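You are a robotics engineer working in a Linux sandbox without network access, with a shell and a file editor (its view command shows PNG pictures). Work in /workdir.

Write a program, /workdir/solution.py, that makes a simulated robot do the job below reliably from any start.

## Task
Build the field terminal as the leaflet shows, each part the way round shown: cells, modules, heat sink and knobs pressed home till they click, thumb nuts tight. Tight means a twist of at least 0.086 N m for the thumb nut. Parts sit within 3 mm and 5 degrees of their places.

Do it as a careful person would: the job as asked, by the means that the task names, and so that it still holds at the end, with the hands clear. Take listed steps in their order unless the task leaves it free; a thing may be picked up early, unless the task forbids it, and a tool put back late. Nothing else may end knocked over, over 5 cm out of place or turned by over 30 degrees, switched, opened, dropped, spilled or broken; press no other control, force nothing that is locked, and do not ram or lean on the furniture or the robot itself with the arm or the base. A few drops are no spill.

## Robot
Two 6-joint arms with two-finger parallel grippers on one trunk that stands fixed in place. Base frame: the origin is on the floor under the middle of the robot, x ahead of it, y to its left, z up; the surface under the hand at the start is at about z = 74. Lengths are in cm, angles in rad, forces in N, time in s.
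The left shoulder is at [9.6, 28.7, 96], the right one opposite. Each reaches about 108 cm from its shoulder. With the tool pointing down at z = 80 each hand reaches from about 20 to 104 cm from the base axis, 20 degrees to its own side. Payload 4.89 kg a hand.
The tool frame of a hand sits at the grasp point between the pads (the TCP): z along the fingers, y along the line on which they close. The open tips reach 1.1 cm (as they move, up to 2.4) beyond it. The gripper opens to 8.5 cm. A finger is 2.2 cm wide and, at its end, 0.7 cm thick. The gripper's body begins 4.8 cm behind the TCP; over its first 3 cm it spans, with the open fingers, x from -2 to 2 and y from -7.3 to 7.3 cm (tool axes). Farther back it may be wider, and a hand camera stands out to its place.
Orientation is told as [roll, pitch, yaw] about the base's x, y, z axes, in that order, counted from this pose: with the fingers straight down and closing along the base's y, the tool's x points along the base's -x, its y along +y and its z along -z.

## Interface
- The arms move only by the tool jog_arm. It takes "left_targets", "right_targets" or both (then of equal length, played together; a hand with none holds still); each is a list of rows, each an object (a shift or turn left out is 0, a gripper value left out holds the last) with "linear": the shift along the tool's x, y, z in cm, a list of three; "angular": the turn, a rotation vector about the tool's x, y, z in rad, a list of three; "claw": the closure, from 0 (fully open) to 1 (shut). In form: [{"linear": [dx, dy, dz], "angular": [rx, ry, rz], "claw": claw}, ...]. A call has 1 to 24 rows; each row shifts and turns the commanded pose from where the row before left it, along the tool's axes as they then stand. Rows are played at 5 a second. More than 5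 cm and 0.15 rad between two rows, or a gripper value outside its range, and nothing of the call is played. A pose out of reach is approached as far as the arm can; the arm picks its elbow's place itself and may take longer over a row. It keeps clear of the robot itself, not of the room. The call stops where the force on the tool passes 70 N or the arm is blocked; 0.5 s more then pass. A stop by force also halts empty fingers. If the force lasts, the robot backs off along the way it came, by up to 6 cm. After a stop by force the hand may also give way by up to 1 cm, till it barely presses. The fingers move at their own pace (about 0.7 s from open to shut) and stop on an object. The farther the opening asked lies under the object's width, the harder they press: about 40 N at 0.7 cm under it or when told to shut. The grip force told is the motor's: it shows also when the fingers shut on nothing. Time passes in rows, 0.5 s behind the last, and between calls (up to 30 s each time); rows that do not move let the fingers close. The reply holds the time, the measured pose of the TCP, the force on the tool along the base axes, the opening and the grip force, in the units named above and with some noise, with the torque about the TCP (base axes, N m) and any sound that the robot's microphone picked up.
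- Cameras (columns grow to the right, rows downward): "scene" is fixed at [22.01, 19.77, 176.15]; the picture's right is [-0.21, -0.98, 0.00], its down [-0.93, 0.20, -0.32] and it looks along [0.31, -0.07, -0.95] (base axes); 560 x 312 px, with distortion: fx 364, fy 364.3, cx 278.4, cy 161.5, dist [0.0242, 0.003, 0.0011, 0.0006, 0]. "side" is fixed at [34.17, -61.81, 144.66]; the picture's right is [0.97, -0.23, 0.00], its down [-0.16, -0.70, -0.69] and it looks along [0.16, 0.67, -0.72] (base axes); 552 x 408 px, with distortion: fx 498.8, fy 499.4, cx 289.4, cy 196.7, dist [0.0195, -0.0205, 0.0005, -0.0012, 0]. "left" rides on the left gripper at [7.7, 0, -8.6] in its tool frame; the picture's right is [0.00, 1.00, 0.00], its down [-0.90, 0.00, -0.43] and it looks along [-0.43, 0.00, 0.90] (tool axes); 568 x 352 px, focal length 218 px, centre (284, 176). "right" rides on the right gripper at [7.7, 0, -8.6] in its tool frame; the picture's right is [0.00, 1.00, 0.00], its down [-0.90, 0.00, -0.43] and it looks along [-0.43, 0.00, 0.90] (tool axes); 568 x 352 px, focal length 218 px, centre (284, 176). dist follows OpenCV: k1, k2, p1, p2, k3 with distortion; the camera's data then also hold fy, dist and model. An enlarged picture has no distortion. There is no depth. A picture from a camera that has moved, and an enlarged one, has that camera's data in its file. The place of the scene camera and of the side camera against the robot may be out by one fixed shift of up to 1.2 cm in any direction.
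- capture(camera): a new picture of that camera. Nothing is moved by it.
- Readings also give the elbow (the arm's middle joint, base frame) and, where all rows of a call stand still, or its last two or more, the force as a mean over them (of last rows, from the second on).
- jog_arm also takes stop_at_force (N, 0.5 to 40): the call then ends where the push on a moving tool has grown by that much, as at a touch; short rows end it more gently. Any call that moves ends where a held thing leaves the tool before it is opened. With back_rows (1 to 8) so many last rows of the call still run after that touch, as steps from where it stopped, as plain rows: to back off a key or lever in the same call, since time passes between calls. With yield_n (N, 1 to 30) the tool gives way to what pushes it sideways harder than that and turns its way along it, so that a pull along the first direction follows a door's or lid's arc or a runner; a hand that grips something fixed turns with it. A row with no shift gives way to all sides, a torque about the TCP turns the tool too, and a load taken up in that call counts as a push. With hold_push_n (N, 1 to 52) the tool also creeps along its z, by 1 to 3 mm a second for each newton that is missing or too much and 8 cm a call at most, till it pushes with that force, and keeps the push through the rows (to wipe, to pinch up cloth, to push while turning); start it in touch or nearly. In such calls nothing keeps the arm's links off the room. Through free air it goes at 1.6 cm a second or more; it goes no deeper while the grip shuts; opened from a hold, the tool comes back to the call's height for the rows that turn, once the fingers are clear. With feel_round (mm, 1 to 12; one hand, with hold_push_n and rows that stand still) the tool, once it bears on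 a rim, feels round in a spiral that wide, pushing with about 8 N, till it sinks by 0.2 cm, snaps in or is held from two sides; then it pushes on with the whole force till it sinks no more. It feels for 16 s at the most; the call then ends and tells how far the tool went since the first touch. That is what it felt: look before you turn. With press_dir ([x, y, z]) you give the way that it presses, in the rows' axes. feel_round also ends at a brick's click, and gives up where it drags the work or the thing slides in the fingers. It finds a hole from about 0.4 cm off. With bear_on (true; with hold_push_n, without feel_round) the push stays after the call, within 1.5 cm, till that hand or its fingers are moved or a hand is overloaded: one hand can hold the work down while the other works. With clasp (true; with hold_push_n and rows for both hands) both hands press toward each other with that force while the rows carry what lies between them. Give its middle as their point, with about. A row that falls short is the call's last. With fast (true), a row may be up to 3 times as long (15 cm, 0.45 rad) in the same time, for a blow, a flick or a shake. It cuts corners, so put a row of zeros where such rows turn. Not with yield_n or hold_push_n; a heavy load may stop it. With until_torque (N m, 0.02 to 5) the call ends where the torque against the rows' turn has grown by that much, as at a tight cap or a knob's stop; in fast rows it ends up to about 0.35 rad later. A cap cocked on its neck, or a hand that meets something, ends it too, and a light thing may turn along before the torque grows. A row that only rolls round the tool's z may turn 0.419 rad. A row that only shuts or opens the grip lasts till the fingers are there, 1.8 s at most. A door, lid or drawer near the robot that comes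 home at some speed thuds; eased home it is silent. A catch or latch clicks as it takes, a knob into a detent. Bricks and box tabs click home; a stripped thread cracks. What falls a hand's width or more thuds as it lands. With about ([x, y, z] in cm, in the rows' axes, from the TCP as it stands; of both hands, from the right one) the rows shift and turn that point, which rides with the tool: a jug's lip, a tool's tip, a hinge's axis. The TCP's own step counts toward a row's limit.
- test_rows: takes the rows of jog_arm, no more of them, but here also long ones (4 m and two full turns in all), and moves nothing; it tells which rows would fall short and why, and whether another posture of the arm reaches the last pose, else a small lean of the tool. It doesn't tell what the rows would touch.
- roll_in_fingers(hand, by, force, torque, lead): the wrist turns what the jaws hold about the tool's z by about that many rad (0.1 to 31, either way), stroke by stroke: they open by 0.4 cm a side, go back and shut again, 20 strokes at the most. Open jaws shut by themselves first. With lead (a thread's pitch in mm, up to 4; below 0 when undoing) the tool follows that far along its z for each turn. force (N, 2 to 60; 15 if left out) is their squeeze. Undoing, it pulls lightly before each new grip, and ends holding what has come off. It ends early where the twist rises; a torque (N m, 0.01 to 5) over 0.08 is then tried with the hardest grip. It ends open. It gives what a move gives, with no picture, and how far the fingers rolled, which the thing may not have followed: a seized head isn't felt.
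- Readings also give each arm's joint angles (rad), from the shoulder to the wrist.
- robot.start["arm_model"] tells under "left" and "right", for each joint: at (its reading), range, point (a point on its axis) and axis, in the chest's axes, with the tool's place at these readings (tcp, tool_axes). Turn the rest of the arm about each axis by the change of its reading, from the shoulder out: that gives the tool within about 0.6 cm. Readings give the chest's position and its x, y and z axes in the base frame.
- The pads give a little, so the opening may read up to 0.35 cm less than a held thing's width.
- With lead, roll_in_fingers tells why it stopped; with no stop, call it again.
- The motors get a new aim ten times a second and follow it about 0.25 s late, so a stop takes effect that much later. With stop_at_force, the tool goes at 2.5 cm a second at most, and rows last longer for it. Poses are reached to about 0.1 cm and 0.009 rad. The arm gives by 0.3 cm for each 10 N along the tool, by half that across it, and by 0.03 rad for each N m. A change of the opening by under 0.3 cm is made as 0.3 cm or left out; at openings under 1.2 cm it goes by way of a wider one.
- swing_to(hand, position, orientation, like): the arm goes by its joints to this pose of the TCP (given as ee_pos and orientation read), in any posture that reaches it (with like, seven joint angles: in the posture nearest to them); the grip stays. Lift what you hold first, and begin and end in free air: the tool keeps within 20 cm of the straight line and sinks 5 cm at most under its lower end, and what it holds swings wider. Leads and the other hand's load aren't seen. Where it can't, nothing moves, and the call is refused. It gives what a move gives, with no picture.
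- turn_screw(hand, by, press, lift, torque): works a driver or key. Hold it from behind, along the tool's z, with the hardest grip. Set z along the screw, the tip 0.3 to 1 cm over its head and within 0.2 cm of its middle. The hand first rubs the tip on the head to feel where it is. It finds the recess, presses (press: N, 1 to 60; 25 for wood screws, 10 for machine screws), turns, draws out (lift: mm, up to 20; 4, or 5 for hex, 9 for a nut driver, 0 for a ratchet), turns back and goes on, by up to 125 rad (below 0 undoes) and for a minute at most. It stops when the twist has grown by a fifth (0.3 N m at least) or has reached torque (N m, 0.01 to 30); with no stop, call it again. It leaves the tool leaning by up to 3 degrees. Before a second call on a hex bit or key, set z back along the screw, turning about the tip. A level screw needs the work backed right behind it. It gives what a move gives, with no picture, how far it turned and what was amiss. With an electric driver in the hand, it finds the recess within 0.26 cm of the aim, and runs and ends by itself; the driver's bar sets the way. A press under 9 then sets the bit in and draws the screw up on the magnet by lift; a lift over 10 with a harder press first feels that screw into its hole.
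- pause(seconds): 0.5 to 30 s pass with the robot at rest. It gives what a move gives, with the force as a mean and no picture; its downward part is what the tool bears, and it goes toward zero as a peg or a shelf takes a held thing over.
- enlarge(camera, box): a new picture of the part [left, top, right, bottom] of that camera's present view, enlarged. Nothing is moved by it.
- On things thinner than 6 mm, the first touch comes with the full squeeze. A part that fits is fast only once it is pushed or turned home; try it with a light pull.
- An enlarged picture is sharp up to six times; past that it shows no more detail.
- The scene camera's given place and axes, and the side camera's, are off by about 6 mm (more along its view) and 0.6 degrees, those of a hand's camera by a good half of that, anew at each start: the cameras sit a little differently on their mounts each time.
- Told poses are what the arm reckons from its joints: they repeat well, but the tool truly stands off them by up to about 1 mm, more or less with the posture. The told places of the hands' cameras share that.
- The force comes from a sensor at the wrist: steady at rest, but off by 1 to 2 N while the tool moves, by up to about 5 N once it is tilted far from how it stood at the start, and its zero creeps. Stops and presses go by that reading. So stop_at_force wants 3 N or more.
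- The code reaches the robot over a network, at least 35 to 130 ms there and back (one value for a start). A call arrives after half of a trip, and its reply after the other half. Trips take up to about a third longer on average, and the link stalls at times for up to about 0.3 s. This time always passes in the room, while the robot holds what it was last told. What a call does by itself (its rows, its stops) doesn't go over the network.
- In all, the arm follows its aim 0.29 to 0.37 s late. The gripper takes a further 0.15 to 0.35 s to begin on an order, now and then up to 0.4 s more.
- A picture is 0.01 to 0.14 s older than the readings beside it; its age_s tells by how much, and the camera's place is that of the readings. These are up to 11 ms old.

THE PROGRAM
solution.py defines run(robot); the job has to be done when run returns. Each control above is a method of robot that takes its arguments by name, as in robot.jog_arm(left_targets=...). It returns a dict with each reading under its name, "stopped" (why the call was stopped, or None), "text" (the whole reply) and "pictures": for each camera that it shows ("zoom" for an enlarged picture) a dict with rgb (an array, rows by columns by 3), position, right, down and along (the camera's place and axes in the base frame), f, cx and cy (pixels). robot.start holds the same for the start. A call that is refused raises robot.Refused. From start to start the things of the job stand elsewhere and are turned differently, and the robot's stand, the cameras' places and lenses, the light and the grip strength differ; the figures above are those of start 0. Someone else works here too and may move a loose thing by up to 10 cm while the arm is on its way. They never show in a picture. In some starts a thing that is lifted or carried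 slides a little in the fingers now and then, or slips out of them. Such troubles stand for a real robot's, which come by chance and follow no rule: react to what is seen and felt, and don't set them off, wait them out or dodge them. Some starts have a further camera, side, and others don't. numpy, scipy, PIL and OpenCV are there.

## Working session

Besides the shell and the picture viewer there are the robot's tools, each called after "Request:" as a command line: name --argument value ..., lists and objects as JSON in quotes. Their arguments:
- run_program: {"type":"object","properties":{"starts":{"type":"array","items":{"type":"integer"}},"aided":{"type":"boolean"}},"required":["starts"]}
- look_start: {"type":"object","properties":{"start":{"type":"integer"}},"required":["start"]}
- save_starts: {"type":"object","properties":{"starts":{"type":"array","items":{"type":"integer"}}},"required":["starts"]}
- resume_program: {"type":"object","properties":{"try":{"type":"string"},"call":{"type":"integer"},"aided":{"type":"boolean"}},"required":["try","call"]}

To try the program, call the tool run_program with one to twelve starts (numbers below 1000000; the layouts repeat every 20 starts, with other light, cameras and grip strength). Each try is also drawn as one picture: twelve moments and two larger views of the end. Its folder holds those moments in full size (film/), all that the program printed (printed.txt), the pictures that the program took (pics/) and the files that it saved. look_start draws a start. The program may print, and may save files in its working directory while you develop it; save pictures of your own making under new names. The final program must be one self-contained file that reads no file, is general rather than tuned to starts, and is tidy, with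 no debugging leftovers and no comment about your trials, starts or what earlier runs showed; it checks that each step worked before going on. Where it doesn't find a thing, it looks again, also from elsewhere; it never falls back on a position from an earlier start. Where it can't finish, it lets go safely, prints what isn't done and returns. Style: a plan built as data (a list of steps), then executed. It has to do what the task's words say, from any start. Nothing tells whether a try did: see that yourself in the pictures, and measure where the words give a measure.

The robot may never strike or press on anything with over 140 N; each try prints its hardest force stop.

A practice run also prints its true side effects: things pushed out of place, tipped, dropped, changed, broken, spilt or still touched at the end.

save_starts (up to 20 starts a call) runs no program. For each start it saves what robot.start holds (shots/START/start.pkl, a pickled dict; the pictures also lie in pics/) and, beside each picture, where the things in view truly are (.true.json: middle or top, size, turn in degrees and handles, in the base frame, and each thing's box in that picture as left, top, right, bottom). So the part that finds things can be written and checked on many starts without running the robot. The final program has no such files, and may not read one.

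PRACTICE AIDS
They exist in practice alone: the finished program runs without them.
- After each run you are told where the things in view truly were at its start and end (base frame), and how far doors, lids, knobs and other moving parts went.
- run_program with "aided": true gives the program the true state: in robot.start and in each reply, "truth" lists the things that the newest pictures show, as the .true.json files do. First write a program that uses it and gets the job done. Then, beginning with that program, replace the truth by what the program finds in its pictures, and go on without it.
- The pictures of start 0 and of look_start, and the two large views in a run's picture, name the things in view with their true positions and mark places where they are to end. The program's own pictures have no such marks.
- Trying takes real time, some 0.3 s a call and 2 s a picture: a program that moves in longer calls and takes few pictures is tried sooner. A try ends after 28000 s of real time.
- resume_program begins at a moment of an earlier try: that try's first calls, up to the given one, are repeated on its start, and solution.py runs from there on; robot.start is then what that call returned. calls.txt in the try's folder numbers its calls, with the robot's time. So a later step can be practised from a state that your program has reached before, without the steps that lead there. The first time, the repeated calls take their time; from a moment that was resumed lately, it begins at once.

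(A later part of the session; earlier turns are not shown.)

```bash
cd /workdir; cat dev/p4_find.py dev/p4_room.py
```

```text
# ----------------------------------------------------------------------------
# Finding things by their colours
# ----------------------------------------------------------------------------

def tones(rgb):
    """Redness, yellowness and the log of the brightness."""
    r, g, b = np.moveaxis(np.asarray(rgb, np.float32), -1, 0)
    total = r + g + b + 60
    return np.stack([(r - g) / total, (g - b) / total, np.log(total)], -1)


def balanced(view):
    """The picture's tones, with the light and the colour cast set by the bare bench."""
    if view.tones is None:
        image = cv2.GaussianBlur(view.rgb.astype(np.float32), (0, 0), 0.8)
        raw = tones(image)
        smooth = np.abs(raw[..., 2] - cv2.blur(raw[..., 2], (9, 9))) < 0.015
        plain = smooth & (np.abs(raw[..., :2]).max(-1) < 0.06)
        if plain.sum() < 500:
            plain = np.ones_like(plain)
        plain &= raw[..., 2] > np.percentile(raw[..., 2][plain], 90) - 0.35
        view.tones = tones(image * BENCH / np.median(image[plain], axis=0))
    return view.tones


def bare(shades):
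    """Whether balanced tones may be those of the bench."""
    return (np.hypot(shades[..., 0], shades[..., 1]) < 0.035) & (shades[..., 2] > 5.9)


def blobs(view, hue):
    """Middles (pixels) and areas (square cm on the bench) of the patches of one hue."""
    image = balanced(view)
    red, yellow, light = np.moveaxis(image, -1, 0)
    if hue == 'any':
        ground = cv2.medianBlur((light * 35).clip(0, 255).astype(np.uint8), 81) / 35
        mask = (np.hypot(red, yellow) > 0.04) | (np.abs(light - ground + 0.06) > 0.22)
    else:
        mask = {'warm': (yellow > 0.045) & (red + yellow > 0.08) & (red > -0.15 * yellow),
                'blue': red + yellow < -0.12,
                'red': (red > 0.11) & (yellow < 0.045),
                'dark': (light < 5.75) & (np.abs(red) < 0.04) & (np.abs(yellow) < 0.04)}[hue]
    mask = mask.astype(np.uint8)
    if hue != 'dark':
        mask = cv2.morphologyEx(mask, cv2.MORPH_CLOSE, np.ones((5, 5), np.uint8))
    found = []
    for contour in cv2.findContours(mask, cv2.RETR_LIST, cv2.CHAIN_APPROX_SIMPLE)[0]:
        if len(contour) >= 4:
            hull = cv2.convexHull(contour)[:, 0].astype(float)
            flat = view.at_height(hull, TABLE + 1)[:, :2].astype(np.float32)
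            found.append((np.array(cv2.minAreaRect(contour)[0]), cv2.contourArea(flat)))
    return found


PROBES = 32


class Look:
    """What a shape looks like from above, as coloured probe points on it and in a ring round it.
    It looks the same after a turn by `period`, which is 0 for a round one."""

    def __init__(self, solids, period, glare):
        corners = np.vstack([solid.corners for solid in solids])
        low, high = corners.min(0), corners.max(0)
        self.glare, self.radius = glare, np.linalg.norm(corners[:, :2], axis=1).max()
        self.bounds = np.array(list(product(*zip(low, high))))
        self.step = min(0.6, 0.15 * self.radius + 0.05)
        self.swing = min(0.26, 0.8 / self.radius) if period else 0.0
        self.yaws = np.arange(0, period, self.swing) if period else np.zeros(1)
        pitch = 0.07 if self.radius < 4 else 0.11
        x, y = np.meshgrid(np.arange(low[0] - 1.2, high[0] + 1.2, pitch), np.arange(low[1] - 1.2, high[1] + 1.2, pitch))
        origin = np.array([0.0, 0.0, 500.0])
        rays = unit(np.c_[x.ravel(), y.ravel(), np.full(x.size, high[2])] - origin)
        far, colour, shiny, owner = cast([(solids, np.eye(4))], origin, rays)
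        gap = cv2.distanceTransform((owner < 0).reshape(x.shape).astype(np.uint8), cv2.DIST_L2, 3).ravel() * pitch
        points = origin + rays * np.where(owner < 0, 500 - high[2] / 2, far)[:, None]
        used = (owner == 0) | (np.abs(gap - 0.8) < 0.2)
        groups = np.unique(colour.round(), axis=0, return_inverse=True)[1].ravel()
        members = [np.flatnonzero((groups == group) & used) for group in range(groups.max() + 1)]
        members = [m for m in members if len(m) > 0.01 * (owner == 0).sum()]
        chosen = np.concatenate([np.random.default_rng(0).choice(m, PROBES, replace=len(m) < PROBES) for m in members])
        self.weights = np.array([len(m) ** 0.25 for m in members])
        self.weights /= self.weights.sum()
        soft = cv2.GaussianBlur(colour.reshape(*x.shape, 3), (0, 0), 0.08 / pitch).reshape(-1, 3)
        self.points, self.tones, self.ring = points[chosen], tones(soft[chosen]), owner[chosen] < 0
        self.inward = np.flatnonzero(~self.ring)[cKDTree(self.points[~self.ring]).query(self.points[self.ring])[1]]
        self.vivid = np.hypot(*self.tones[:, :2].T)
        self.hue = unit(self.tones[:, :2] + 1e-6)
        self.leeway = np.where(shiny[chosen], 0.7, np.where(self.vivid > 0.1, 0.6, 0.35))

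    def likeness(self, view, places, anywhere=False):
        """For each place (x, y, yaw, height): 1 where the picture shows just these colours, down to 0.
        The ring has to show the bare bench or, for a thing that may lie anywhere, any other colour."""
        x, y, yaw, lift = (places[:, k, None] for k in range(4))
        u, v, w = self.points.T
        pixels = view.project(np.stack([x + u * np.cos(yaw) - v * np.sin(yaw), y + u * np.sin(yaw) + v * np.cos(yaw),
                                        TABLE + lift + w], -1))
        seen = lookup(balanced(view), pixels)
        red, yellow, light = np.moveaxis(seen, -1, 0)
        along, across = red * self.hue[:, 0] + yellow * self.hue[:, 1], yellow * self.hue[:, 0] - red * self.hue[:, 1]
        pale = along - np.clip(along, (0.55 - 0.5 * self.glare) * self.vivid, 1.4 * self.vivid)
        miss = (pale / (0.025 + 0.1 * self.vivid)) ** 2 + (across / (0.03 + 0.25 * self.vivid)) ** 2
        lighter = light - self.tones[:, 2]
        alike = np.exp(-0.5 * (miss + (lighter / (self.leeway + self.glare * (lighter > 0))) ** 2))
        if anywhere:
            contrast = (seen[:, self.ring] - seen[:, self.inward]) / (0.04, 0.04, 0.25)
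            alike[:, self.ring] = 1 - np.exp(-0.5 * (contrast ** 2).sum(-1))
        alike = np.where(view.shown(pixels), alike, 0.3).reshape(len(places), -1, PROBES).mean(2)
        return np.exp(np.log(0.95 * alike + 0.05) @ self.weights)

    def scores(self, views, places, anywhere=False):
        parts = np.array_split(places, len(places) // 1000 + 1)
        return np.concatenate([np.mean([self.likeness(view, part, anywhere) for view in views], axis=0) for part in parts])

    def search(self, views, places, anywhere=False):
        """The likeness of the best of these places, improved in ever finer steps, and that place."""
        around = np.array(list(product((0, -1, 1), (0, -1, 1), (0, -1, 1), (0, -1, 1) if anywhere else (0,))))
        results = []
        for best in places[np.argsort(-self.scores(views, places, anywhere))[:1 if anywhere else 3]]:
            for share in (0.7, 0.7, 0.4, 0.4, 0.2, 0.2):
                tried = best + share * around * (self.step, self.step, self.swing, 0.5)
                scores = self.scores(views, tried, anywhere)
                best = tried[scores.argmax()]
            results.append((scores.max(), best))
        return max(results, key=lambda result: result[0])


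def spread_places(middle, reach, step, yaws, lift=0.0, anchor=(0.0, 0.0)):
    """Places (x, y, yaw, height) that put the anchor of a shape on a grid round the middle."""
    grid = np.arange(-round(reach / step), round(reach / step) + 1) * step
    x, y, yaw = (a.ravel() for a in np.meshgrid(middle[0] + grid, middle[1] + grid, yaws))
    return np.c_[x - anchor[0] * np.cos(yaw) + anchor[1] * np.sin(yaw),
                 y - anchor[0] * np.sin(yaw) - anchor[1] * np.cos(yaw), yaw, np.full(len(x), lift)]


def peaks(scores, places, apart, count):
    """Indices of the best places that lie some way apart."""
    scores, found = np.array(scores, float), []
    while len(found) < count and scores.max(initial=0) > 0:
        found.append(scores.argmax())
        scores[np.linalg.norm(places[:, :2] - places[found[-1], :2], axis=1) < apart] = 0
    return found


@dataclass(eq=False)
class Spot:
    """A place where a thing seems to lie. At a `sure` one it lies upright, as things do before they are handled;
    one that is `astray` only tells where it was last seen."""
    kind: 'Kind'
    pose: np.ndarray
    score: float
    sure: bool = False
    astray: bool = False

    @property
    def middle(self):
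        return apply(self.pose, self.kind.middle)


class Kind:
    """A sort of thing. Its `marks` are patches of colour to find it by: hue, least and greatest area, the patch's
    place on it and how far off that may seem. After a fall it may have tipped over by `tumbles` quarter turns."""

    def __init__(self, name, solids, period, marks, tumbles=(), lift=0.0, glare=0.0):
        self.name, self.solids, self.period, self.marks, self.lift = name, solids, period, marks, lift
        self.look, self.tumbles = Look(solids, period, glare), tumbles
        self.middle, self.large = self.look.bounds.mean(0), self.look.radius > 5
        self.vertices = np.vstack([solid.corners for solid in solids])
        self.stances = [(np.eye(4), self.look)]
        for tumble in tumbles:
            for spin in np.arange(0, period, TURN / 4) if period and tumble == 1 else [0.0]:
                stance = inv(self.ground(tumble, spin))
                lying = [solid.moved(stance) for solid in solids]
                self.stances.append((stance, Look(lying, TURN if tumble == 1 else period, glare)))

    def ground(self, tumble, spin):
        """The frame, in the thing's own, of what it rests on when it has tipped over so far in this direction."""
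        pose = shift(z=self.middle[2]) @ turn(z=spin) @ turn(y=tumble * TURN / 4)
        return pose @ shift(z=apply(inv(pose), self.vertices)[:, 2].min())

    def corners(self, pose, pad=0.0):
        return apply(pose, self.look.bounds + pad * np.sign(self.look.bounds - self.middle))

    def sightings(self, stations, hidden=lambda view, point: False):
        """Where sets of neighbouring views seem to show this kind upright on the bench, the likeliest first."""
        look, scores, places = self.look, [], []
        for views, (hue, least, most, anchor, reach) in product(stations, self.marks):
            for pixel, area in blobs(views[0], hue):
                seed = views[0].at_height([pixel], TABLE + self.lift + anchor[2])[0]
                if least <= area <= most and not hidden(views[0], seed):
                    places.append(look.search(views[:1], spread_places(seed, reach, look.step, look.yaws, self.lift, anchor))[1])
                    scores.append(look.scores(views, places[-1][None])[0])
        return [Spot(self, on_table(*places[i]), scores[i]) for i in peaks(scores, np.array(places), max(1.4, 0.6 * look.radius), 12)]

    def strays(self, views, site, reach):
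        """Where views from several sides seem to show this kind lying anyhow, on anything, near the site."""
        eye, found = views[0].pose[:3, 3], []
        for stance, look in self.stances:
            places = np.vstack([spread_places(site, reach, 1.4 * look.step, look.yaws, lift) for lift in (0.5, 3.5)])
            spots = []
            for i in peaks(look.scores(views[:1], places, True), places, max(1.0, 0.4 * look.radius), 3):
                x, y, yaw, lift = look.search(views[:1], places[i:i + 1], True)[1]
                lifts = np.arange(0, 5.6, 0.3)
                nearer = (lifts - lift) / (eye[2] - TABLE - self.middle[2] - lift)
                ray = np.c_[x + nearer * (eye[0] - x), y + nearer * (eye[1] - y), yaw + 0 * lifts, lifts]
                score, place = look.search(views, ray, True)
                spots.append(Spot(self, on_table(*place) @ stance, score))
            middles = np.array([spot.middle for spot in spots])
            found += [spots[i] for i in peaks([spot.score for spot in spots], middles, 0.5, 2)]
        return sorted(found, key=lambda spot: -spot.score)


class Change:
    """How much has appeared, on the scale of a part, since an earlier picture was taken from the same place.
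    What is pictured has since been carried by `moved`. Whatever lies at a `vacated` spot counts as new,
    and nothing within the outline of the `masked` points does."""

    def __init__(self, kind, before, now, moved, vacated, masked=()):
        self.view, self.level = now, TABLE + 1.5
        pixels = np.stack(np.meshgrid(*map(np.arange, now.size)), -1)
        points = now.at_height(pixels.reshape(-1, 2), self.level).reshape(*pixels.shape[:2], 3)
        earlier = before.project(apply(inv(moved), points))
        old, new = tones(before.sample(earlier, 1.0)), tones(now.sample(pixels, 1.0))
        old += np.median(new - old, axis=(0, 1))
        near = np.ones((5, 5), np.uint8)
        beyond = np.max([np.maximum(a - cv2.dilate(b, near), cv2.erode(b, near) - a) for a, b in ((old, new), (new, old))], axis=0)
        changed = np.clip(np.linalg.norm(beyond.clip(0) / (0.025, 0.025, 0.1), axis=-1) - 0.4, 0, 1)
        for spot in vacated:
            changed[box_gap(points * (1, 1, 0), shift(z=-spot.pose[2, 3]) @ spot.pose, kind.look.bounds) < 0.6] = 1
        changed *= now.shown(pixels) & before.shown(earlier) & ~bare(balanced(now))
        changed = changed.astype(np.float32)
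        if len(masked):
            cv2.fillConvexPoly(changed, cv2.convexHull(now.project(masked).astype(np.int32)), 0)
        side = np.sqrt(np.ptp(kind.look.bounds, axis=0)[:2].prod()) * now.f / (now.pose[2, 3] - self.level)
        self.amount, self.points, self.apart = cv2.GaussianBlur(changed, (0, 0), 0.35 * side), points, kind.look.radius + 1.5

    def at(self, point):
        return float(lookup(self.amount, self.view.project(point[None]))[0, 0])

    def sites(self):
        """The points of the bench round which most has changed."""
        crests = (self.amount > 0.1) & (self.amount == cv2.dilate(self.amount, np.ones((9, 9), np.uint8)))
        return self.points[crests][peaks(self.amount[crests], self.points[crests], self.apart, 3)]


CASE = Kind('case', case_shape(), TURN, [('red', 0.15, 4, (3.5, -3.1, 1.7), 0.6), ('warm', 0.2, 1.2, (2.8, 6.7, 0.6), 0.6)])
CELL = Kind('cell', cell_shape(), TURN, [('blue', 4, 18, (-0.55, 0, 0.9), 0.6)])
PROCESSOR = Kind('processor module', processor_shape(), TURN,
                 [('red', 4, 20, (0, 0, 0.5), 0.9), ('any', 8, 26, (0, 0, 0.5), 0.5)], [1, 2], glare=0.5)
RADIO = Kind('radio module', radio_shape(), TURN,
             [('warm', 0.3, 2.5, (0, 1.12, 0.8), 0.3), ('any', 3, 16, (0, 0, 0.5), 0.7)], [1, 2], glare=0.3)
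SINK = Kind('heat sink', sink_shape(), TURN / 4, [('warm', 2.5, 15, (0, 0, 0.7), 0.3)], [1, 2])
SPEAKER = Kind('speaker', speaker_shape(), 0, [('dark', 3, 12, (0, 0, 0.7), 0.5), ('any', 4, 14, (0, 0, 0.7), 0.5)], [1, 2])
DISPLAY = Kind('display', display_shape(), TURN / 2, [('dark', 20, 75, (0, 0, 0.8), 1.8), ('any', 45, 90, (0, 0, 0.8), 0.6)])
KEYBOARD = Kind('keyboard', keyboard_shape(), TURN, [('warm', 2.5, 9, (0, -1.65, 1.0), 0.6)])
PLATE = Kind('face plate', plate_shape(), TURN, [('warm', 1.2, 6, (0, -8.13, 0.65), 0.6)], lift=1.2)
KNOB = Kind('knob', knob_shape(), 0, [('dark', 1.5, 7, (0, 0, 0.7), 0.4), ('any', 2, 8, (0, 0, 0.7), 0.4)], [1, 2])
NUT = Kind('thumb nut', nut_shape(), 0, [('warm', 1.0, 5, (0, 0, 0.6), 0.4), ('any', 1, 6, (0, 0, 0.6), 0.4)], [1, 2])
# ----------------------------------------------------------------------------
# What stands on the bench: heights from pictures taken at different places
# ----------------------------------------------------------------------------

def tall_points(views):
    """Points well above the bench on whose height the views agree."""
    heights = np.arange(TABLE, TABLE + 26, 0.4)
    patch = 1.6 * np.stack(np.meshgrid(np.arange(-2, 3), np.arange(-2, 3)), -1).reshape(-1, 2)
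    greys = [np.log(cv2.GaussianBlur(view.rgb.astype(np.float32), (0, 0), 1.0).mean(2) + 20) for view in views]

    def pattern(grey, pixels):
        values = lookup(grey, pixels)[..., 0]
        values = values - values.mean(-1, keepdims=True)
        return values / np.sqrt((values ** 2).sum(-1, keepdims=True) + 0.002)

    found = []
    for view, grey in zip(views, greys):
        slope = np.hypot(*np.gradient(grey))
        rows, columns = np.nonzero((slope > 0.012) & (slope == cv2.dilate(slope, np.ones((7, 7), np.uint8))))
        pixels = np.c_[columns, rows][view.inside(np.c_[columns, rows], 4)]
        pixels = pixels[view.shown(pixels)]
        if not len(pixels):
            continue
        own = pattern(grey, pixels[:, None] + patch)
        rays = view.rays((pixels[:, None] + patch).reshape(-1, 2)).reshape(len(pixels), 1, -1, 3)
        steps = rays / np.minimum(rays[..., 2:], -1e-3) * (heights - view.pose[2, 3])[:, None, None]
        points = (view.pose[:3, 3] + steps).astype(np.float32)
        middles = points[:, :, len(patch) // 2]
        total, count = np.zeros(middles.shape[:2]), np.zeros(middles.shape[:2])
        for other, other_grey in zip(views, greys):
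            if other is not view:
                seen = other.shown(other.project(middles))
                if seen.any():
                    match = (pattern(other_grey, other.project(points[seen])) * own[np.nonzero(seen)[0]]).sum(-1)
                    total[seen] += np.maximum(match, 0)
                    count += seen
        score = total / 2
        best = score.argmax(1)
        rival = np.where(np.abs(heights - heights[best, None]) > 2.5, score, 0).max(1)
        judged = count[:, 0] > 0
        sure = judged & (score.max(1) > 0.8) & (score.max(1) > rival + 0.1) & (heights[best] > TABLE + 2.5)
        found.append(middles[sure, best[sure]])
    found = np.vstack(found) if found else np.zeros((0, 3))
    return found[cKDTree(found).query_ball_point(found, 2.0, return_length=True) >= 4]


def leaflet_points(points):
    """The whole of the leaflets on which some of these points lie. They lean back, so their tops go unseen."""
    uphill = np.array([0.5, 0.0, 0.866])
    feet = points - uphill * (points[:, 2:] - TABLE) / uphill[2]
    squeezed = feet[:, :2] / (0.8, 5.0)
    heights = [points[near, 2] for near in cKDTree(squeezed).query_ball_point(squeezed, 1.0)]
    on_board = np.array([len(z) >= 20 and len(np.unique(z // 0.8)) >= 7 and np.ptp(np.percentile(z, (25, 75))) > 2
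                         for z in heights], bool)
    steps = [length * uphill + (0, side, 0) for length in np.arange(0, 33, 0.5) for side in (-0.5, 0.5)]
    return (feet[on_board, None] + np.array(steps)).reshape(-1, 3)


def hand_balls(opening):
    """The gripper, its camera and the wrist as balls (x, y, z, radius) in the tool frame."""
    tip, y = tip_reach(opening), opening / 2
    elbow = -6.2 - 0.3 * opening
    finger = [(x, y + 0.35, tip - 0.35, 0.35) for x in (-0.8, 0, 0.8)]
    finger += [(x, y + 0.63, tip - height, 0.63) for x in (-0.5, 0.5) for height in (1.15, 2.1)]
    finger += [(0, y + 0.9, tip - 3.1, 1.15), (0, y + 1.9, tip - 4.8, 1.4), (0, y / 2 + 4.2, (tip - 5 + elbow) / 2, 1.0),
               (0, 5.6 + 0.1 * y, elbow, 1.1), (0, y / 2 + 1, -5, 2.0)]
    body = [(0, 0, -9, 3.4), (0, 0, -13, 3.9), (7.7, 0, -10.5, 2.4), (4.5, 0, -12, 2.2), (-3.8, 0, -10.7, 2.1),
            (0, 0, -18, 4.3), (0, 0, -25, 5.5)]
    return np.array(finger + [(x, -y, z, r) for x, y, z, r in finger] + body)


class Skyline:
    """How far a point is from the columns under the tall points."""
    CORNER, CELL, COUNT = np.array([10.0, -80.0, TABLE]), 0.7, (160, 230, 56)

    def __init__(self, points):
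        tops = np.full(self.COUNT[:2], -1)
        cells = np.round((points - self.CORNER) / self.CELL).astype(int)
        cells = cells[((cells >= 0) & (cells < self.COUNT)).all(1)]
        np.maximum.at(tops, (cells[:, 0], cells[:, 1]), cells[:, 2])
        tops = ndimage.grey_closing(tops, size=7)
        tops[0, 0] = 0
        self.gaps = self.CELL * ndimage.distance_transform_edt(np.arange(self.COUNT[2]) > tops[..., None]).astype(np.float32)

    def gap(self, points):
        cells = np.moveaxis((points - self.CORNER) / self.CELL, -1, 0)
        return ndimage.map_coordinates(self.gaps, cells, order=1, mode='nearest')


def box_gap(points, pose, bounds):
    local = apply(inv(pose), points)
    return np.linalg.norm(np.maximum(np.maximum(bounds.min(0) - local, local - bounds.max(0)), 0), axis=-1)
```

```bash
cd /workdir; cat dev/p5_hand.py dev/p6_plan.py dev/p7_bench.py
```

```text
# ----------------------------------------------------------------------------
# The hands
# ----------------------------------------------------------------------------

CAMERA = np.array([7.7, 0.0, -8.6])
CAMERA_TILT = 0.445
FULL_OPEN = 8.5


class Trouble(Exception):
    """Something did not go as planned, and may be tried again."""


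class Stuck(Exception):
    """The work can't go on."""


def tool_at(x, y, z, yaw=0.0, pitch=0.0):
    return shift(x, y, z) @ turn(z=yaw) @ turn(y=pitch) @ DOWN


def camera_at(x, y, z, yaw=0.0, pitch=0.0):
    return tool_at(x, y, z, yaw, pitch) @ shift(*-CAMERA)


def raised(pose, by):
    return shift(z=by) @ pose


class Hand:
    def __init__(self, robot, side, sounds):
        self.robot, self.side, self.sounds = robot, side, sounds
        self.sign = 1 if side == 'left' else -1
        self.base = apply(shift(*robot.start['chest position']), robot.start['arm_model'][side]['point'][0])
        self.rest = tool_at(40, self.sign * 52, 106)
        self.mount = np.eye(4)
        self.load, self.bumped = None, False
        self.read(robot.start)
        self.aim = self.pose

    def call(self, control, **arguments):
        try:
            return getattr(self.robot, control)(**arguments)
        except self.robot.Refused as refusal:
            raise Trouble(f'{control} was refused: {refusal}') from refusal

    def read(self, reply):
        self.pose = shift(*reply[self.side + '_ee_pos'])
        self.pose[:3, :3] = Rotation.from_euler('xyz', reply[self.side + '_orientation']).as_matrix() @ DOWN[:3, :3]
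        self.force = np.array(reply[self.side + '_ft_force'])
        self.opening = reply[self.side + '_grip_width']
        self.squeeze = reply[self.side + '_gripper_force']
        self.stopped = reply['stopped']
        if reply.get('heard'):
            self.sounds.append(str(reply['heard']))

    def wrist_middle(self, place):
        """The yaw at which the last joint stands in the middle of its range."""
        out = (place - self.base)[:2]
        return np.arctan2(out[1], out[0]) + self.sign * np.arcsin(13.3 / max(np.linalg.norm(out), 14.0))

    def yaw_of(self, pose):
        middle = self.wrist_middle(pose[:3, 3])
        return middle + wrap(heading(pose @ DOWN) - middle)

    def wrist_spare(self, pose):
        return 3.05 - abs(self.yaw_of(pose) - self.wrist_middle(pose[:3, 3]))

    def reaches(self, pose):
        wrist = apply(pose, (0, 0, -24.2)) - self.base
        out = np.sqrt(max(wrist[0] ** 2 + wrist[1] ** 2 - 13.3 ** 2, 0))
        return out > 18 and np.hypot(out - 9.5, wrist[2]) < 81 and self.wrist_spare(pose) > 0

    def play(self, poses, opening=None, rest=1, **options):
        """Plays one row for each pose and then `rest` still ones. False if the call was stopped."""
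        poses = list(poses) + [poses[-1] if len(poses) else self.aim] * rest
        for first in range(0, len(poses), 24):
            rows, path = [], [self.aim] + poses[first:first + 24]
            for before, after in zip(path, path[1:]):
                step = inv(before) @ after
                rows.append({'linear': step[:3, 3].round(5).tolist(), 'angular': rotvec(step).round(6).tolist()})
            if opening is not None:
                rows[0]['claw'] = float(np.clip(1 - opening / FULL_OPEN, 0, 1))
            self.read(self.call('jog_arm', **{self.side + '_targets': rows}, **options))
            self.aim = path[-1]
            if self.stopped or 'hold_push_n' in options:
                self.settle(0.0)
            if self.stopped:
                return False
        return True

    def settle(self, slack=0.2):
        """Takes the measured pose for the commanded one where the two have come apart."""
        self.aim = self.aim.copy()
        if np.linalg.norm((self.aim - self.pose)[:3, 3]) > slack:
            self.aim[:3, 3] = self.pose[:3, 3]
        if np.linalg.norm(rotvec(self.aim @ inv(self.pose))) > 0.015:
            self.aim[:3, :3] = self.pose[:3, :3]

    def line(self, start, goal, stride=4.5):
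        """Poses along a straight, eased move; the wrist turns the way that its range allows."""
        yaws = np.array([self.yaw_of(start), self.yaw_of(goal)])
        leans = np.array([rotvec(turn(z=-yaw) @ pose @ DOWN) for yaw, pose in zip(yaws, (start, goal))])
        swing = abs(yaws[1] - yaws[0]) + np.linalg.norm(leans[1] - leans[0])
        count = int(np.ceil(max(np.linalg.norm(goal[:3, 3] - start[:3, 3]) / stride, swing / 0.145, 1e-3)))
        pace = np.r_[0.3, 0.7, np.ones(count - 1), 0.7, 0.3] if count > 2 else np.ones(count)
        return [shift(*(start[:3, 3] + s * (goal[:3, 3] - start[:3, 3]))) @ turn(z=yaws[0] + s * (yaws[1] - yaws[0]))
                @ turn(*(leans[0] + s * (leans[1] - leans[0]))) @ DOWN for s in np.cumsum(pace) / pace.sum()]

    def move(self, *goals, opening=None, stride=4.5, rest=2, **options):
        poses, start = [], self.aim
        for goal in goals:
            poses += self.line(start, goal, stride)
            start = goal
        if not self.play(poses, opening, rest, **options):
            self.bumped = self.bumped or 'left the tool' not in self.stopped
            raise Trouble(f'the {self.side} arm was stopped: {self.stopped}')
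        if rest >= 2:
            self.settle()

    def feel(self, goal, force=8, stride=0.5, rest=0):
        """Moves gently towards the goal. False if something was touched on the way."""
        return self.play(self.line(self.aim, goal, stride), rest=rest, stop_at_force=force)

    def fingers(self, opening):
        self.play([], opening, rest=4)

    def holding(self):
        return self.load is not None and self.squeeze > 8 and -0.45 < self.opening - self.load.grip.width < 0.35

    def part(self):
        """Where the held part is."""
        return self.pose @ self.load.pose

    def clutter(self):
        return [(gripper_shape(self.opening), self.pose)]

    def look(self, points=None, margin=12):
        """A picture of this hand's camera, enlarged to show these points."""
        if points is None:
            return View(self.call('capture', camera=self.side)['pictures'][self.side], self.mount, self.clutter())
        lens = self.pose @ shift(*CAMERA) @ turn(y=-CAMERA_TILT) @ turn(z=np.pi / 2) @ self.mount
        local = apply(inv(lens), points)
        pixels = (284, 176) + 218.2 * local[:, :2] / np.maximum(local[:, 2:], 1.0)
        return self.look_at_box(*(pixels.min(0) - margin), *(pixels.max(0) + margin))

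    def look_at_box(self, left, top, right, bottom):
        width = np.clip(max(right - left, (bottom - top) * 568 / 352), 95, 568)
        size = np.array([width, width * 352 / 568])
        corner = np.clip(np.array([left + right, top + bottom]) / 2 - size / 2, 0, (568, 352) - size)
        area = [int(round(v)) for v in (*corner, *(corner + size))]
        picture = self.call('enlarge', camera=self.side, box=area)['pictures']['zoom']
        return View(picture, self.mount, self.clutter())
# ----------------------------------------------------------------------------
# The plan
# ----------------------------------------------------------------------------

@dataclass(frozen=True)
class Grip:
    """A way to hold a part: the tool's turn about the part's z, the part's width between the pads, the height of
    the fingertips over what it rests on, and the tool's lean about the closing line. With a grip that `fits`,
    the part can be put into the case; the others only serve to move it."""
    kind: Kind
    turn: float
    width: float
    tip: float
    fits: bool = True
    offset: float = 0.0
    tumble: int = 0
    lean: float = 0.0
    less: float = 0.0

    def ground(self):
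        return shift(y=self.offset) @ self.kind.ground(self.tumble, self.turn)

    def pose(self, above=0.0):
        """The tool in the part's frame."""
        corner = shift(x=-0.7 * np.sign(self.lean), z=above + self.tip + 1.1 * abs(np.sin(self.lean)))
        return self.ground() @ corner @ turn(y=self.lean) @ shift(z=tip_reach(self.width)) @ DOWN

    def variants(self, pose):
        """This grip for a part that lies so, maybe tipped over: with the tool leaning, and less deep."""
        for tumble in (0, -1, 1, 2) if self.kind.tumbles else (0,):
            if tilt(pose @ replace(self, tumble=tumble).ground()) < 0.8:
                for lean, less in product((0, -0.25, 0.25, -0.5, 0.5) + ((-0.85, 0.85) if tumble else ()), (0, 0.3)):
                    yield replace(self, tumble=tumble, lean=lean, tip=less + (0.2 if tumble else self.tip), less=less,
                                  fits=self.fits and not tumble and not lean)


def grips(kind, first, count, *more, **named):
    return [Grip(kind, first + k * TURN / count, *more, **named) for k in range(count)]


GRIPS = [*grips(RADIO, TURN / 4, 2, 2.4, 0.17), *grips(RADIO, 0, 2, 3.2, 0.17, fits=False),
         *grips(PROCESSOR, 0, 2, 3.2, 0.17), *grips(PROCESSOR, TURN / 4, 2, 4.2, 0.17, fits=False),
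         *grips(CELL, 0, 2, 1.82, 0.38), *grips(CELL, TURN / 4, 2, 6.5, 0.4, fits=False),
         *grips(SPEAKER, 0, 24, 2.6, 0.66),
         *grips(SINK, 0, 4, 2.6, 0.4),
         *grips(DISPLAY, 0, 2, 5.4, 0.2),
         *grips(KEYBOARD, 0, 2, 5.4, 0.2),
         *grips(PLATE, 0, 2, 3.7, -0.1, offset=0.085),
         *grips(KNOB, 0, 24, 1.8, 0.3),
         *grips(NUT, 0, 24, 1.57, 0.33)]


@dataclass(frozen=True)
class Step:
    """One part to fit. Its underside ends at `seat` in the case's frame, and meets its guides `entry` above
    that; `inside` above the seat it is surely in them. It is then laid down, clicked home or screwed tight.
    Where the fingertips would meet the parts below, it is let go at `hang` above the seat."""
    name: str
    kind: Kind
    seat: tuple
    entry: float
    inside: float
    finish: str
    turns: tuple = (0.0,)
    roll: float = 0.0
    pin: float = 0.0
    hang: float = 0.0


ANY_TURN = tuple(np.arange(12) * TURN / 12)
PLAN = [Step('radio module', RADIO, (2.8, 4.8, FLOOR), 0.37, 0.3, 'click'),
        Step('processor module', PROCESSOR, (-2.3, 4.8, FLOOR), 0.37, 0.3, 'click'),
        Step('front cell', CELL, (0, -6.2, 0.66), 1.27, 0.85, 'click', roll=-0.3),
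        Step('back cell', CELL, (0, -3.1, 0.66), 1.27, 0.85, 'click', roll=-0.2),
        Step('speaker', SPEAKER, (0, 0.3, FLOOR), 0.5, 0.25, 'lay', (TURN / 4, -TURN / 4)),
        Step('heat sink', SINK, (-2.0, 4.8, FLOOR + 0.72), 0.3, 0.27, 'click', tuple(np.arange(4) * TURN / 4)),
        Step('display', DISPLAY, (0, 4.1, 2.65), 0.5, 0.22, 'lay', (0, TURN / 2)),
        Step('keyboard', KEYBOARD, (0, -4.1, 2.65), 0.5, 0.22, 'lay'),
        Step('face plate', PLATE, (0, 0, RIM + 0.05), 1.6, 0.7, 'lay', hang=0.4)]
PLAN += [Step(f'knob {n}', KNOB, (x, y, 4.25), SHAFT_TOP - 4.25, 0.45, 'click', ANY_TURN, pin=0.6)
         for n, (x, y) in enumerate(SHAFTS, 1)]
PLAN += [Step(f'thumb nut {n}', NUT, (x, y, 4.2), STUD_TOP - 4.2, 0.6, 'screw', ANY_TURN, pin=0.5)
         for n, (x, y) in enumerate(STUDS, 1)]
# ----------------------------------------------------------------------------
# What is known of the bench, and free ways across it
# ----------------------------------------------------------------------------

CONFIRMED, URGENT = 2.0, 3.0


@dataclass(eq=False)
class Load:
    """A part between the fingers, its pose in the tool frame, and how often it may yet be tried in this grip."""
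    kind: Kind
    grip: Grip
    pose: np.ndarray
    tries: int


class Bench:
    def __init__(self):
        self.case, self.built, self.done = None, list(CASE.solids), []
        self.spots, self.vacated, self.views = [], [], []
        self.skyline = Skyline(np.zeros((0, 3)))

    def wanted(self):
        return Counter(step.kind for step in PLAN if step not in self.done)

    def add(self, step):
        self.done.append(step)
        self.built += [solid.moved(shift(*step.seat)) for solid in step.kind.solids]

    def scene(self):
        return [(self.built, self.case)]

    def candidates(self, kind):
        return sorted((spot for spot in self.spots if spot.kind is kind), key=lambda spot: -spot.score)

    def loose(self):
        """The spots that most likely hold the parts still to be fitted."""
        return [spot for kind, count in self.wanted().items() for spot in self.candidates(kind)[:count]]

    def enter(self, spot):
        self.spots = [s for s in self.spots if s.kind is not spot.kind or distance(s.pose, spot.pose) > 1.4] + [spot]

    def known(self, spot):
        """Whether this is a part that is fitted already, or another one that lies where it always did."""
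        poses = [self.case @ shift(*step.seat) for step in self.done if step.kind is spot.kind]
        poses += [other.pose for other in self.loose() if other.sure and other.kind is spot.kind]
        return any(np.linalg.norm(apply(pose, spot.kind.middle) - spot.middle) < 1.2 for pose in poses)

    def lose(self, kind, pose):
        """Notes that a part has to be looked for, round this pose."""
        self.enter(Spot(kind, pose, URGENT, astray=True))

    def hidden(self, view, point):
        """Whether the case or something tall stands between the camera and this point."""
        ray = point + np.arange(0, 26, 0.4)[:, None] * unit(view.pose[:3, 3] - point)
        return self.skyline.gap(ray).min() < 0.2 or box_gap(ray, self.case, CASE.look.bounds * (1, 1, 0.7)).min() == 0

    def take_stock(self, stations):
        """Finds the tall things and the loose parts in the views of a survey."""
        self.views = [views[0] for views in stations]
        tall = np.vstack([tall_points(views) for views in stations])
        tall = tall[(box_gap(tall, self.case, CASE.look.bounds) > 2) & (tall[:, 2] > TABLE + 3.2)]
        self.skyline = Skyline(np.vstack([tall, leaflet_points(tall)]))
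        seen = [spot for kind in self.wanted() for spot in kind.sightings(stations, self.hidden) if spot.score > 0.45]
        for spot in seen:
            rivals = [other.score for other in seen if other.kind is not spot.kind
                      and box_gap(spot.pose[:3, 3], other.pose, other.kind.look.bounds) < 0.3 + other.kind.lift]
            score = spot.score - 2 * (max([spot.score] + rivals) - spot.score)
            if score > 0.45:
                self.spots.append(replace(spot, score=score, sure=score > 0.78))

    def clearance(self, poses, opening, load=None, ignore=None, case=None):
        """The least gap between the hand, at these poses, and the things on the bench.
        The case counts as a closed box unless its solids are given."""
        balls = hand_balls(opening)
        if load:
            balls = np.vstack([balls, np.c_[load.kind.corners(load.pose), np.zeros(8)]])
        points = np.array([apply(pose, balls[:, :3]) for pose in poses])
        gaps = [self.skyline.gap(points)]
        gaps += [box_gap(points, s.pose, s.kind.look.bounds) + 0.2 for s in self.loose() if s.sure and s is not ignore]
        if case:
            gaps.append(case.gap(apply(inv(self.case), points)))
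        elif self.case is not None:
            gaps.append(box_gap(points, self.case, CASE.look.bounds * (1, 1, 1.1)) + 0.2)
        return float((np.min(gaps, axis=0) - balls[:, 3]).min())

    def route(self, hand, goal):
        """The least gap on the way to the goal, and waypoints as low and as direct as the things in between allow."""
        start, routes = hand.aim, []
        ends = min(self.clearance([pose], hand.opening, hand.load) for pose in (start, goal))
        for rise, out, back in sorted(product((0, 4, 9, 15, 22), (0, 6, 13), (0, 6, 13)), key=sum):
            height = min(start[2, 3], goal[2, 3]) + rise
            first, last = (raised(pose, max(height - pose[2, 3], 0)) for pose in (start, goal))
            points = [first, shift(x=-out) @ first, shift(x=-back) @ last, last, goal]
            points = [b for a, b in zip([start] + points, points) if not np.allclose(a, b)] or [goal]
            poses = [pose for a, b in zip([start] + points, points) for pose in hand.line(a, b, 2.0)]
            if all(hand.reaches(pose) for pose in points[:-1]):
                routes.append((self.clearance(poses, hand.opening, hand.load), points))
                if routes[-1][0] > min(2.0, ends - 0.1):
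                    break
        return max(routes, key=lambda route: route[0], default=(0, [goal]))

    def free(self, points):
        """Whether the survey showed nothing but the bench at these points."""
        votes = np.zeros(len(points))
        for view in self.views:
            pixels = view.project(points)
            votes += view.shown(pixels) * np.where(bare(lookup(balanced(view), pixels)), 1, -1)
        return votes > 0

    def open_place(self, kind, hand):
        """A point of the bench, close to the hand, with room for this part and the fingers."""
        x, y = np.meshgrid(np.arange(36, 76, 1.5), hand.sign * np.arange(-10, 41, 1.5))
        points = np.c_[x.ravel(), y.ravel(), np.full(x.size, TABLE)]
        things = [(self.case, CASE)] + [(spot.pose, spot.kind) for spot in self.loose()]
        room = np.min([box_gap(points, pose, other.look.bounds) for pose, other in things], axis=0) - kind.look.radius
        room = np.minimum(room, self.skyline.gap(points) - 7)
        around = spread_places((0, 0), kind.look.radius + 1.5, 0.7, [0])[:, :3]
        order = np.argsort(np.linalg.norm(points[:, :2] - hand.pose[:2, 3], axis=1) - 15 * np.minimum(room, 4))
        return next((points[i] for i in order if self.free(points[i] + around).all()), points[order[0]])
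```

```bash
cd /workdir; sed -n 1,330p dev/p8_job.py
```

```text
# ----------------------------------------------------------------------------
# The work
# ----------------------------------------------------------------------------

STATIONS = [(38, -28), (58, -28), (78, -28), (78, 5), (58, 5), (38, 5), (38, 38), (58, 38), (78, 38)]
CARRY = TABLE + 6.5
COARSE, FINE = ((0.6, 0.4), (0.25, 0.15, 0.1, 0.06)), ((0.3, 0.2), (0.15, 0.1, 0.06))
NUDGES = [(0, 0), (0, 0)] + [(r * np.cos(a), r * np.sin(a)) for r in (0.09, 0.18) for a in np.arange(4) * TURN / 4 + 9 * r]
TIGHT = 0.15
CONFIRMED, URGENT = 2.0, 3.0


def freedom(kind, slide, sink, tip, spin):
    """How far a part's pose may be off, without the turns that leave its look the same."""
    return np.array([slide, slide, sink, 0 if kind is CELL else tip, tip, spin if kind.period else 0])


def best_fit(fits):
    return max(fits, key=lambda result: result[1])


class Job:
    def __init__(self, robot):
        self.bench, self.sounds = Bench(), []
        self.hands = self.left, self.right = Hand(robot, 'left', self.sounds), Hand(robot, 'right', self.sounds)
        self.hand = self.right

    # Getting about

    def go(self, goal, opening=None):
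        """Travels to the goal: gently with a load, and by feel where there is little room."""
        hand = self.hand
        gap, points = self.bench.route(hand, goal)
        guard = {'stop_at_force': 15} if gap < 0.6 or hand.bumped else {}
        hand.move(*points, opening=opening, stride=2.2 if hand.load else 4.5, **guard)

    def use(self, hand):
        if hand is not self.hand:
            self.go(self.hand.rest)
            self.hand = hand

    def lift(self):
        """Straight up, till the fingers and their load are above the case."""
        hand = self.hand
        lowest = apply(hand.aim, list(product((-1.1, 1.1), (0,), (2.6,))))[:, 2].min()
        if hand.load:
            lowest = min(lowest, hand.load.kind.corners(hand.aim @ hand.load.pose)[:, 2].min())
        if lowest < CARRY - 0.1:
            hand.move(raised(hand.aim, CARRY - lowest), stride=1.5)

    def hover(self, x, y, dx, dy):
        """Takes the camera high above the bench, this far aside of a place that it is to see."""
        pitch = 0.06 - np.arctan2(max(x - 69, 0), 42)
        self.go(camera_at(max(min(x, 69) + dx, 33), y + dy, TABLE + 42, 0, pitch))

    def lookout(self, tool, opening):
        """A pose over the given one from which the camera looks down on the part."""
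        poses = [raised(tool @ shift(x=-aside), rise) for aside in (6, 3, 0) for rise in (9, 12, 15)]
        poses = [pose for pose in poses if self.hand.reaches(pose)] or [raised(tool, 8)]
        return max(poses, key=lambda pose: min(self.bench.clearance([pose], opening), 1.5))

    # Looking

    def prepare(self):
        self.left.move(self.left.rest)
        for _ in range(2):
            stations = self.photograph()
            for sighting in CASE.sightings(stations)[:2]:
                self.bench.case = sighting.pose
                if self.calibrate(self.left) and self.calibrate(self.right):
                    self.bench.take_stock(stations)
                    note_stock(self.bench)
                    return
        raise Stuck('the case is not to be seen')

    def photograph(self):
        """Three neighbouring views of each part of the bench."""
        stations = []
        for x, y in STATIONS:
            self.use(self.left if y > 20 else self.right)
            stations.append([])
            for dx, dy in ((0, 0), (-4, 2), (-2, -3.4)):
                self.hover(x, y, dx, dy)
                stations[-1].append(self.hand.look_at_box(114, 0, 454, 211))
        return stations

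    def calibrate(self, hand):
        """Finds how the hand's camera sits on its mount, from views all round the case."""
        bench = self.bench
        self.use(hand)
        for _ in range(2):
            views = []
            middle = bench.case[:3, 3] + (0, 0, 2)
            for yaw, pitch in ((-2.36, 0), (-0.79, 0), (-0.79, -0.45), (0.79, -0.45), (0.79, 0), (2.36, 0)):
                yaw, slant = yaw + hand.wrist_middle(middle), 0.15 - pitch
                sight = np.array([np.cos(yaw) * np.sin(slant), np.sin(yaw) * np.sin(slant), -np.cos(slant)])
                self.go(camera_at(*(middle - 23 * sight), yaw, pitch))
                views.append(hand.look(CASE.corners(bench.case, 0.5), 0))
            x = start = np.r_[np.zeros(6), bench.case[:2, 3], heading(bench.case)]
            spread = np.array([0.5] * 3 + [0.01] * 3 + [2, 2, 0.2])
            for reaches in ((1.2, 0.8, 0.5), (0.3, 0.2, 0.1, 0.06)):
                groups = [Edges(view, CASE.solids, on_table(*x[6:]), 0.3) for view in views]
                x, share = solve(groups, lambda x, view: inv(view.told @ twist(x[:6])) @ on_table(*x[6:]),
                                 x, start, spread, reaches)
                hand.mount[:] = twist(x[:6])
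            note('calibrated', hand.side, x, share)
            if share > 0.72:
                bench.case = on_table(*x[6:])
                return True
            hand.mount[:] = np.eye(4)
            self.search_case()
        return False

    def search_case(self):
        """Looks for the case round the place where it stood."""
        bench, look = self.bench, Look(self.bench.built, TURN, 0.2)
        self.hover(*bench.case[:2, 3], -6, 0)
        view = self.case_view(12)
        score, place = look.search([view], spread_places(bench.case[:2, 3], 11, look.step, look.yaws[::2]))
        note('searched case', score, place)
        bench.case = on_table(*place)

    def case_view(self, pad=0.0):
        hand = self.hand
        view = hand.look(apply(self.bench.case, CASE.look.bounds + np.sign(CASE.look.bounds) * (pad, pad, 0)), 0)
        if hand.load:
            view.clutter.append((hand.load.kind.solids, hand.part()))
        return view

    def measure_case(self, views, around=()):
        """Updates the case's pose. False if the views don't show it where it was."""
        bench = self.bench
        level = on_table(*bench.case[:2, 3], heading(bench.case))
        pose, share = fit(views, bench.built, level, (1, 1, 0.15, 0.003, 0.003, 0.1), ((1.0, 0.6),) + FINE, 0.2, around)
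        note('  case', six(inv(bench.case) @ pose), share)
        if share > 0.55:
            bench.case = pose
        return share > 0.55

    def confirm(self, spot):
        """Looks closely at the part or, failing that, at its like nearby. Returns the spot and the view."""
        hand, kind = self.hand, spot.kind
        nearby = [seen for seen in kind.sightings([[hand.look()]], self.bench.hidden)
                  if seen.score > 0.55 and distance(seen.pose, spot.pose) < 12 and not self.bench.known(seen)]
        nearby.sort(key=lambda seen: 0.3 * (distance(seen.pose, spot.pose) > 3) - seen.score)
        note('  nearby', [(round(float(s.score), 2), *s.pose[:2, 3].round(1).tolist()) for s in nearby[:4]])
        for seen in nearby[:2] + [spot]:
            view = hand.look(kind.corners(seen.pose, 1.2))
            if kind.period:
                guess = seen.pose @ turn(z=kind.period * round(wrap(heading(spot.pose) - heading(seen.pose)) / kind.period))
            else:
                guess = shift(*seen.pose[:3, 3])
            guesses = [guess] + ([guess @ shift(y=2.3) @ turn(z=np.pi)] if kind is RADIO else [])
            pose, share = best_fit(fit([view], kind.solids, g, freedom(kind, 1, 0, 0, 0.2), COARSE, 0.1) for g in guesses)
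            note('  close look', six(inv(spot.pose) @ pose), share)
            if share > 0.68:
                return Spot(kind, pose, CONFIRMED, sure=True), view
        return None, None

    def views_of(self, site, points):
        views = []
        for dx, dy in ((0, 0), (-12, 9), (-12, -9)):
            self.hover(*site[:2], dx, dy)
            views.append(self.hand.look(points))
        return views

    def fit_anyhow(self, views, spot):
        """The spot that suits the views best when the part may also be tilted or lie the other way round."""
        kind, spread = spot.kind, freedom(spot.kind, 0.8, 0.8, 0.3, 0.3)
        middle = shift(*kind.middle)
        centre = shift(*apply(spot.pose, kind.middle))
        twins = [spot.pose] + ([centre @ turn(z=np.pi) @ inv(centre) @ spot.pose] if kind.period or abs(spot.pose[2, 2]) < 0.7 else [])
        leans = [np.zeros(3)] + [0.35 * sign * np.eye(3)[axis] for axis in (0, 1) for sign in (1, -1) if spread[3 + axis]]
        pose, share = best_fit(fit(views, kind.solids, twin @ middle @ turn(*lean) @ inv(middle), spread, COARSE,
                                   0.08 + 0.02 * kind.look.radius, self.bench.scene()) for twin in twins for lean in leans)
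        return Spot(kind, pose, share)

    def search(self, kind, site):
        """Looks from three sides for a part that may lie anyhow near the site. Returns its spot, if it is there."""
        bench = self.bench
        if self.hand.sign * site[1] < -14:
            self.use(self.left if self.hand is self.right else self.right)
        site = np.r_[site[:2], TABLE + 2]
        views = self.views_of(site, site + (8 + kind.look.radius) * np.array(list(product((-1, 1), (-1, 1), (0,)))))
        if distance(shift(*site), bench.case) < 16:
            self.measure_case(views)
        strays = [spot for spot in kind.strays(views, site, 9) if spot.score > 0.3 and not bench.known(spot)]
        fits = [(self.fit_anyhow(views, spot), spot) for spot in strays[:8]]
        for f, s in fits: note('   stray', s.score, s.pose[:3, 3], f.score, f.pose[:3, 3], tilt(f.pose))
        fits = [(found.score * spot.score ** 0.3, found) for found, spot in fits if found.score > 0.45 and not bench.known(found)]
        if not fits:
            return None
        likeliest = max(fits, key=lambda entry: entry[0])[1]
        views = self.views_of(site, kind.corners(likeliest.pose, 1.0))
        rivals = [spot for spot in strays if distance(spot.pose @ shift(*kind.middle), likeliest.pose @ shift(*kind.middle)) < 1.2]
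        found = [self.fit_anyhow(views, spot) for spot in [likeliest] + rivals[:4]]
        for f in found: note('   closer', f.score, f.pose[:3, 3], tilt(f.pose), heading(f.pose))
        spot = max(found, key=lambda spot: spot.score - 0.01 * tilt(spot.pose))
        if spot.score < 0.55:
            return None
        if tilt(spot.pose) < 0.15 and abs(spot.pose[2, 3] - TABLE - kind.lift) < 0.3:
            return Spot(kind, on_table(*spot.pose[:2, 3], heading(spot.pose), kind.lift), URGENT, sure=True)
        return replace(spot, score=URGENT)

    # Picking a part up

    def grasp_for(self, spot, barred):
        """The hand and grip that take this part best; a grip fit for the case is preferred."""
        choices = []
        for hand, grip in product(self.hands, chain(*(grip.variants() for grip in GRIPS if grip.kind is spot.kind))):
            tool, slope = spot.pose @ grip.pose(), tilt(spot.pose @ grip.ground())
            if grip in barred or slope > 0.8 or tilt(tool @ DOWN) > 0.95:
                continue
            if hand.sign * tool[1, 3] < -14 or not hand.reaches(raised(tool, 8)):
                continue
            poses = [spot.pose @ grip.pose(above) for above in (0, 1, 2, 5, 8)]
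            gap = self.bench.clearance(poses, self.opening_for(spot, grip), ignore=spot, closely=not spot.sure)
            merit = min(gap, 1.2) + 0.03 * min(gap, 5) + 0.9 * (grip.fits and spot.sure) - 0.5 * abs(tool[2, 1])
            merit -= 0.3 * abs(wrap(grip.tumble * TURN / 4 + grip.lean)) + 0.3 * (hand.wrist_spare(tool) < 0.25) + 0.3 * slope
            merit += 0.02 * hand.wrist_spare(tool) + 0.003 * hand.sign * tool[1, 3] + 0.04 * (hand is self.hand)
            choices.append((merit, hand, grip, gap))
        if not choices:
            raise Stuck(f'the {spot.kind.name} is out of reach')
        note('  grasp', *[(c[1].side, round(c[2].turn, 2), c[2].tumble, c[2].lean, round(c[3], 1)) for c in [max(choices, key=lambda c: c[0])]])
        return max(choices, key=lambda choice: choice[0])[1:3]

    @staticmethod
    def opening_for(spot, grip):
        return min(grip.width + (1.4 if spot.sure else 0.9), FULL_OPEN)

    def pick(self, kind):
        """Takes hold of a part of this kind, wherever it lies."""
        bench, barred, surveys = self.bench, [], 0
        for _ in range(24):
            if not bench.candidates(kind):
                if surveys == 2:
                    break
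                surveys += 1
                bench.spots += [spot for spot in kind.sightings(self.photograph(), bench.hidden) if spot.score > 0.45][:4]
                bench.spots.append(Spot(kind, bench.case, 0.7))
                note_stock(bench)
            expected = bench.candidates(kind)[0]
            if (self.pick_upright if expected.sure else self.pick_stray)(expected, barred):
                return
        raise Stuck(f'no {kind.name} could be picked up')

    def pick_upright(self, expected, barred):
        bench = self.bench
        hand, grip = self.grasp_for(expected, barred)
        opening = self.opening_for(expected, grip)
        self.use(hand)
        self.go(self.lookout(expected.pose @ grip.pose(), opening), opening)
        bench.spots.remove(expected)
        spot, view = self.confirm(expected)
        bench.enter(spot or replace(expected, score=URGENT, sure=False))
        if spot is None or distance(spot.pose, expected.pose) > 1.0 or abs(heading(inv(expected.pose) @ spot.pose)) > 0.2:
            barred.clear()
            return False
        return self.grasp(spot, grip, [view], barred)

    def pick_stray(self, expected, barred):
        bench = self.bench
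        spot = self.search(expected.kind, expected.pose[:3, 3])
        bench.spots.remove(expected)
        if spot is None:
            if expected.score == URGENT:
                bench.spots = [other for other in bench.spots if other.sure or other.kind is not expected.kind]
            return False
        bench.enter(spot)
        if spot.sure:
            return False
        hand, grip = self.grasp_for(spot, barred)
        self.use(hand)
        return self.grasp(spot, grip, [], barred)

    def grasp(self, spot, grip, views, barred):
        """Comes down round the part and, if it is still there, shuts the fingers on it."""
        hand, bench, kind = self.hand, self.bench, spot.kind
        opening, tool = self.opening_for(spot, grip), spot.pose @ grip.pose()
        self.go(spot.pose @ grip.pose(7), opening)
        if not (hand.feel(spot.pose @ grip.pose(1.5), rest=2) and hand.feel(raised(tool, (hand.aim - hand.pose)[2, 3]), rest=2)):
            note('  touched on the way down', (hand.pose - tool)[:3, 3])
            if spot.sure or distance(hand.pose, tool) > 0.35:
                barred += [variant for other in GRIPS if other.kind is kind and abs(wrap(other.turn - grip.turn)) < 0.4
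                           for variant in other.variants() if (variant.tumble, variant.lean) == (grip.tumble, grip.lean)]
                self.lift()
                return False
            hand.move(raised(hand.aim, 0.1))
        view = hand.look(kind.corners(spot.pose, 0.5))
        slack = freedom(kind, 0.3, 0, 0, 0.05) if spot.sure else freedom(kind, 0.3, 0.3, 0.1, 0.1)
        pose, there = fit([view], kind.solids, spot.pose, slack, FINE, 0.1, bench.scene())
        if views:
            pose = fit(views + [view], kind.solids, spot.pose, freedom(kind, 1, 0.1, 0, 0.2), FINE[1:], 0.1)[0]
        note('  at grasp', six(inv(spot.pose) @ pose), there, 'tool', (hand.pose - tool)[:3, 3])
        if there > (0.5 if spot.sure else 0.35):
            hand.fingers(max(grip.width - 1.0, 0.0))
            hand.load = Load(kind, grip, inv(hand.pose) @ pose, tries=2 if grip.fits and (spot.sure or kind.large) else 0)
            note('  shut', hand.opening, hand.squeeze, hand.force)
            if hand.holding():
                bench.spots.remove(spot)
                self.measure_load()
                return True
            hand.load = None
            hand.fingers(opening)
        self.lift()
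        return False

    def measure_load(self, margin=0.7):
        """Updates the pose of the part between the fingers, in which it may have slid.
        Returns the view, or None if that doesn't show the part."""
        hand, kind, scene = self.hand, self.hand.load.kind, self.bench.scene()
        pose = hand.part()
        view = hand.look(kind.corners(pose, margin))

        def fitted(guess, *spread):
            return fit([view], kind.solids, guess, freedom(kind, *spread), FINE, 0.08, scene)

        found = fitted(pose, 0.3, 0.01, 0.003, 0.05)
        sunk = best_fit(fitted(raised(pose, -drop), 0.04, 0.2, 0.003, 0.02) for drop in (0, 0.3, 0.6, -0.3))
        free = fit([view], kind.solids, sunk[0], freedom(kind, 0.4, 0.3, 0.1, 0.05), COARSE, 0.08, scene)
        note('  load', *[f'{six(inv(pose) @ f[0])[:3]}/{f[1]:.2f}' for f in (found, sunk, free)], six(inv(pose) @ free[0])[3:])
        if abs((sunk[0] - pose)[2, 3]) > 0.15 and sunk[1] > found[1] - 0.03:
            found = sunk
        if free[1] > found[1] + (-0.01 if kind.large else 0.08):
            found = free
        if found[1] < 0.5:
            return None
        hand.load.pose = inv(hand.pose) @ found[0]
        return view
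```

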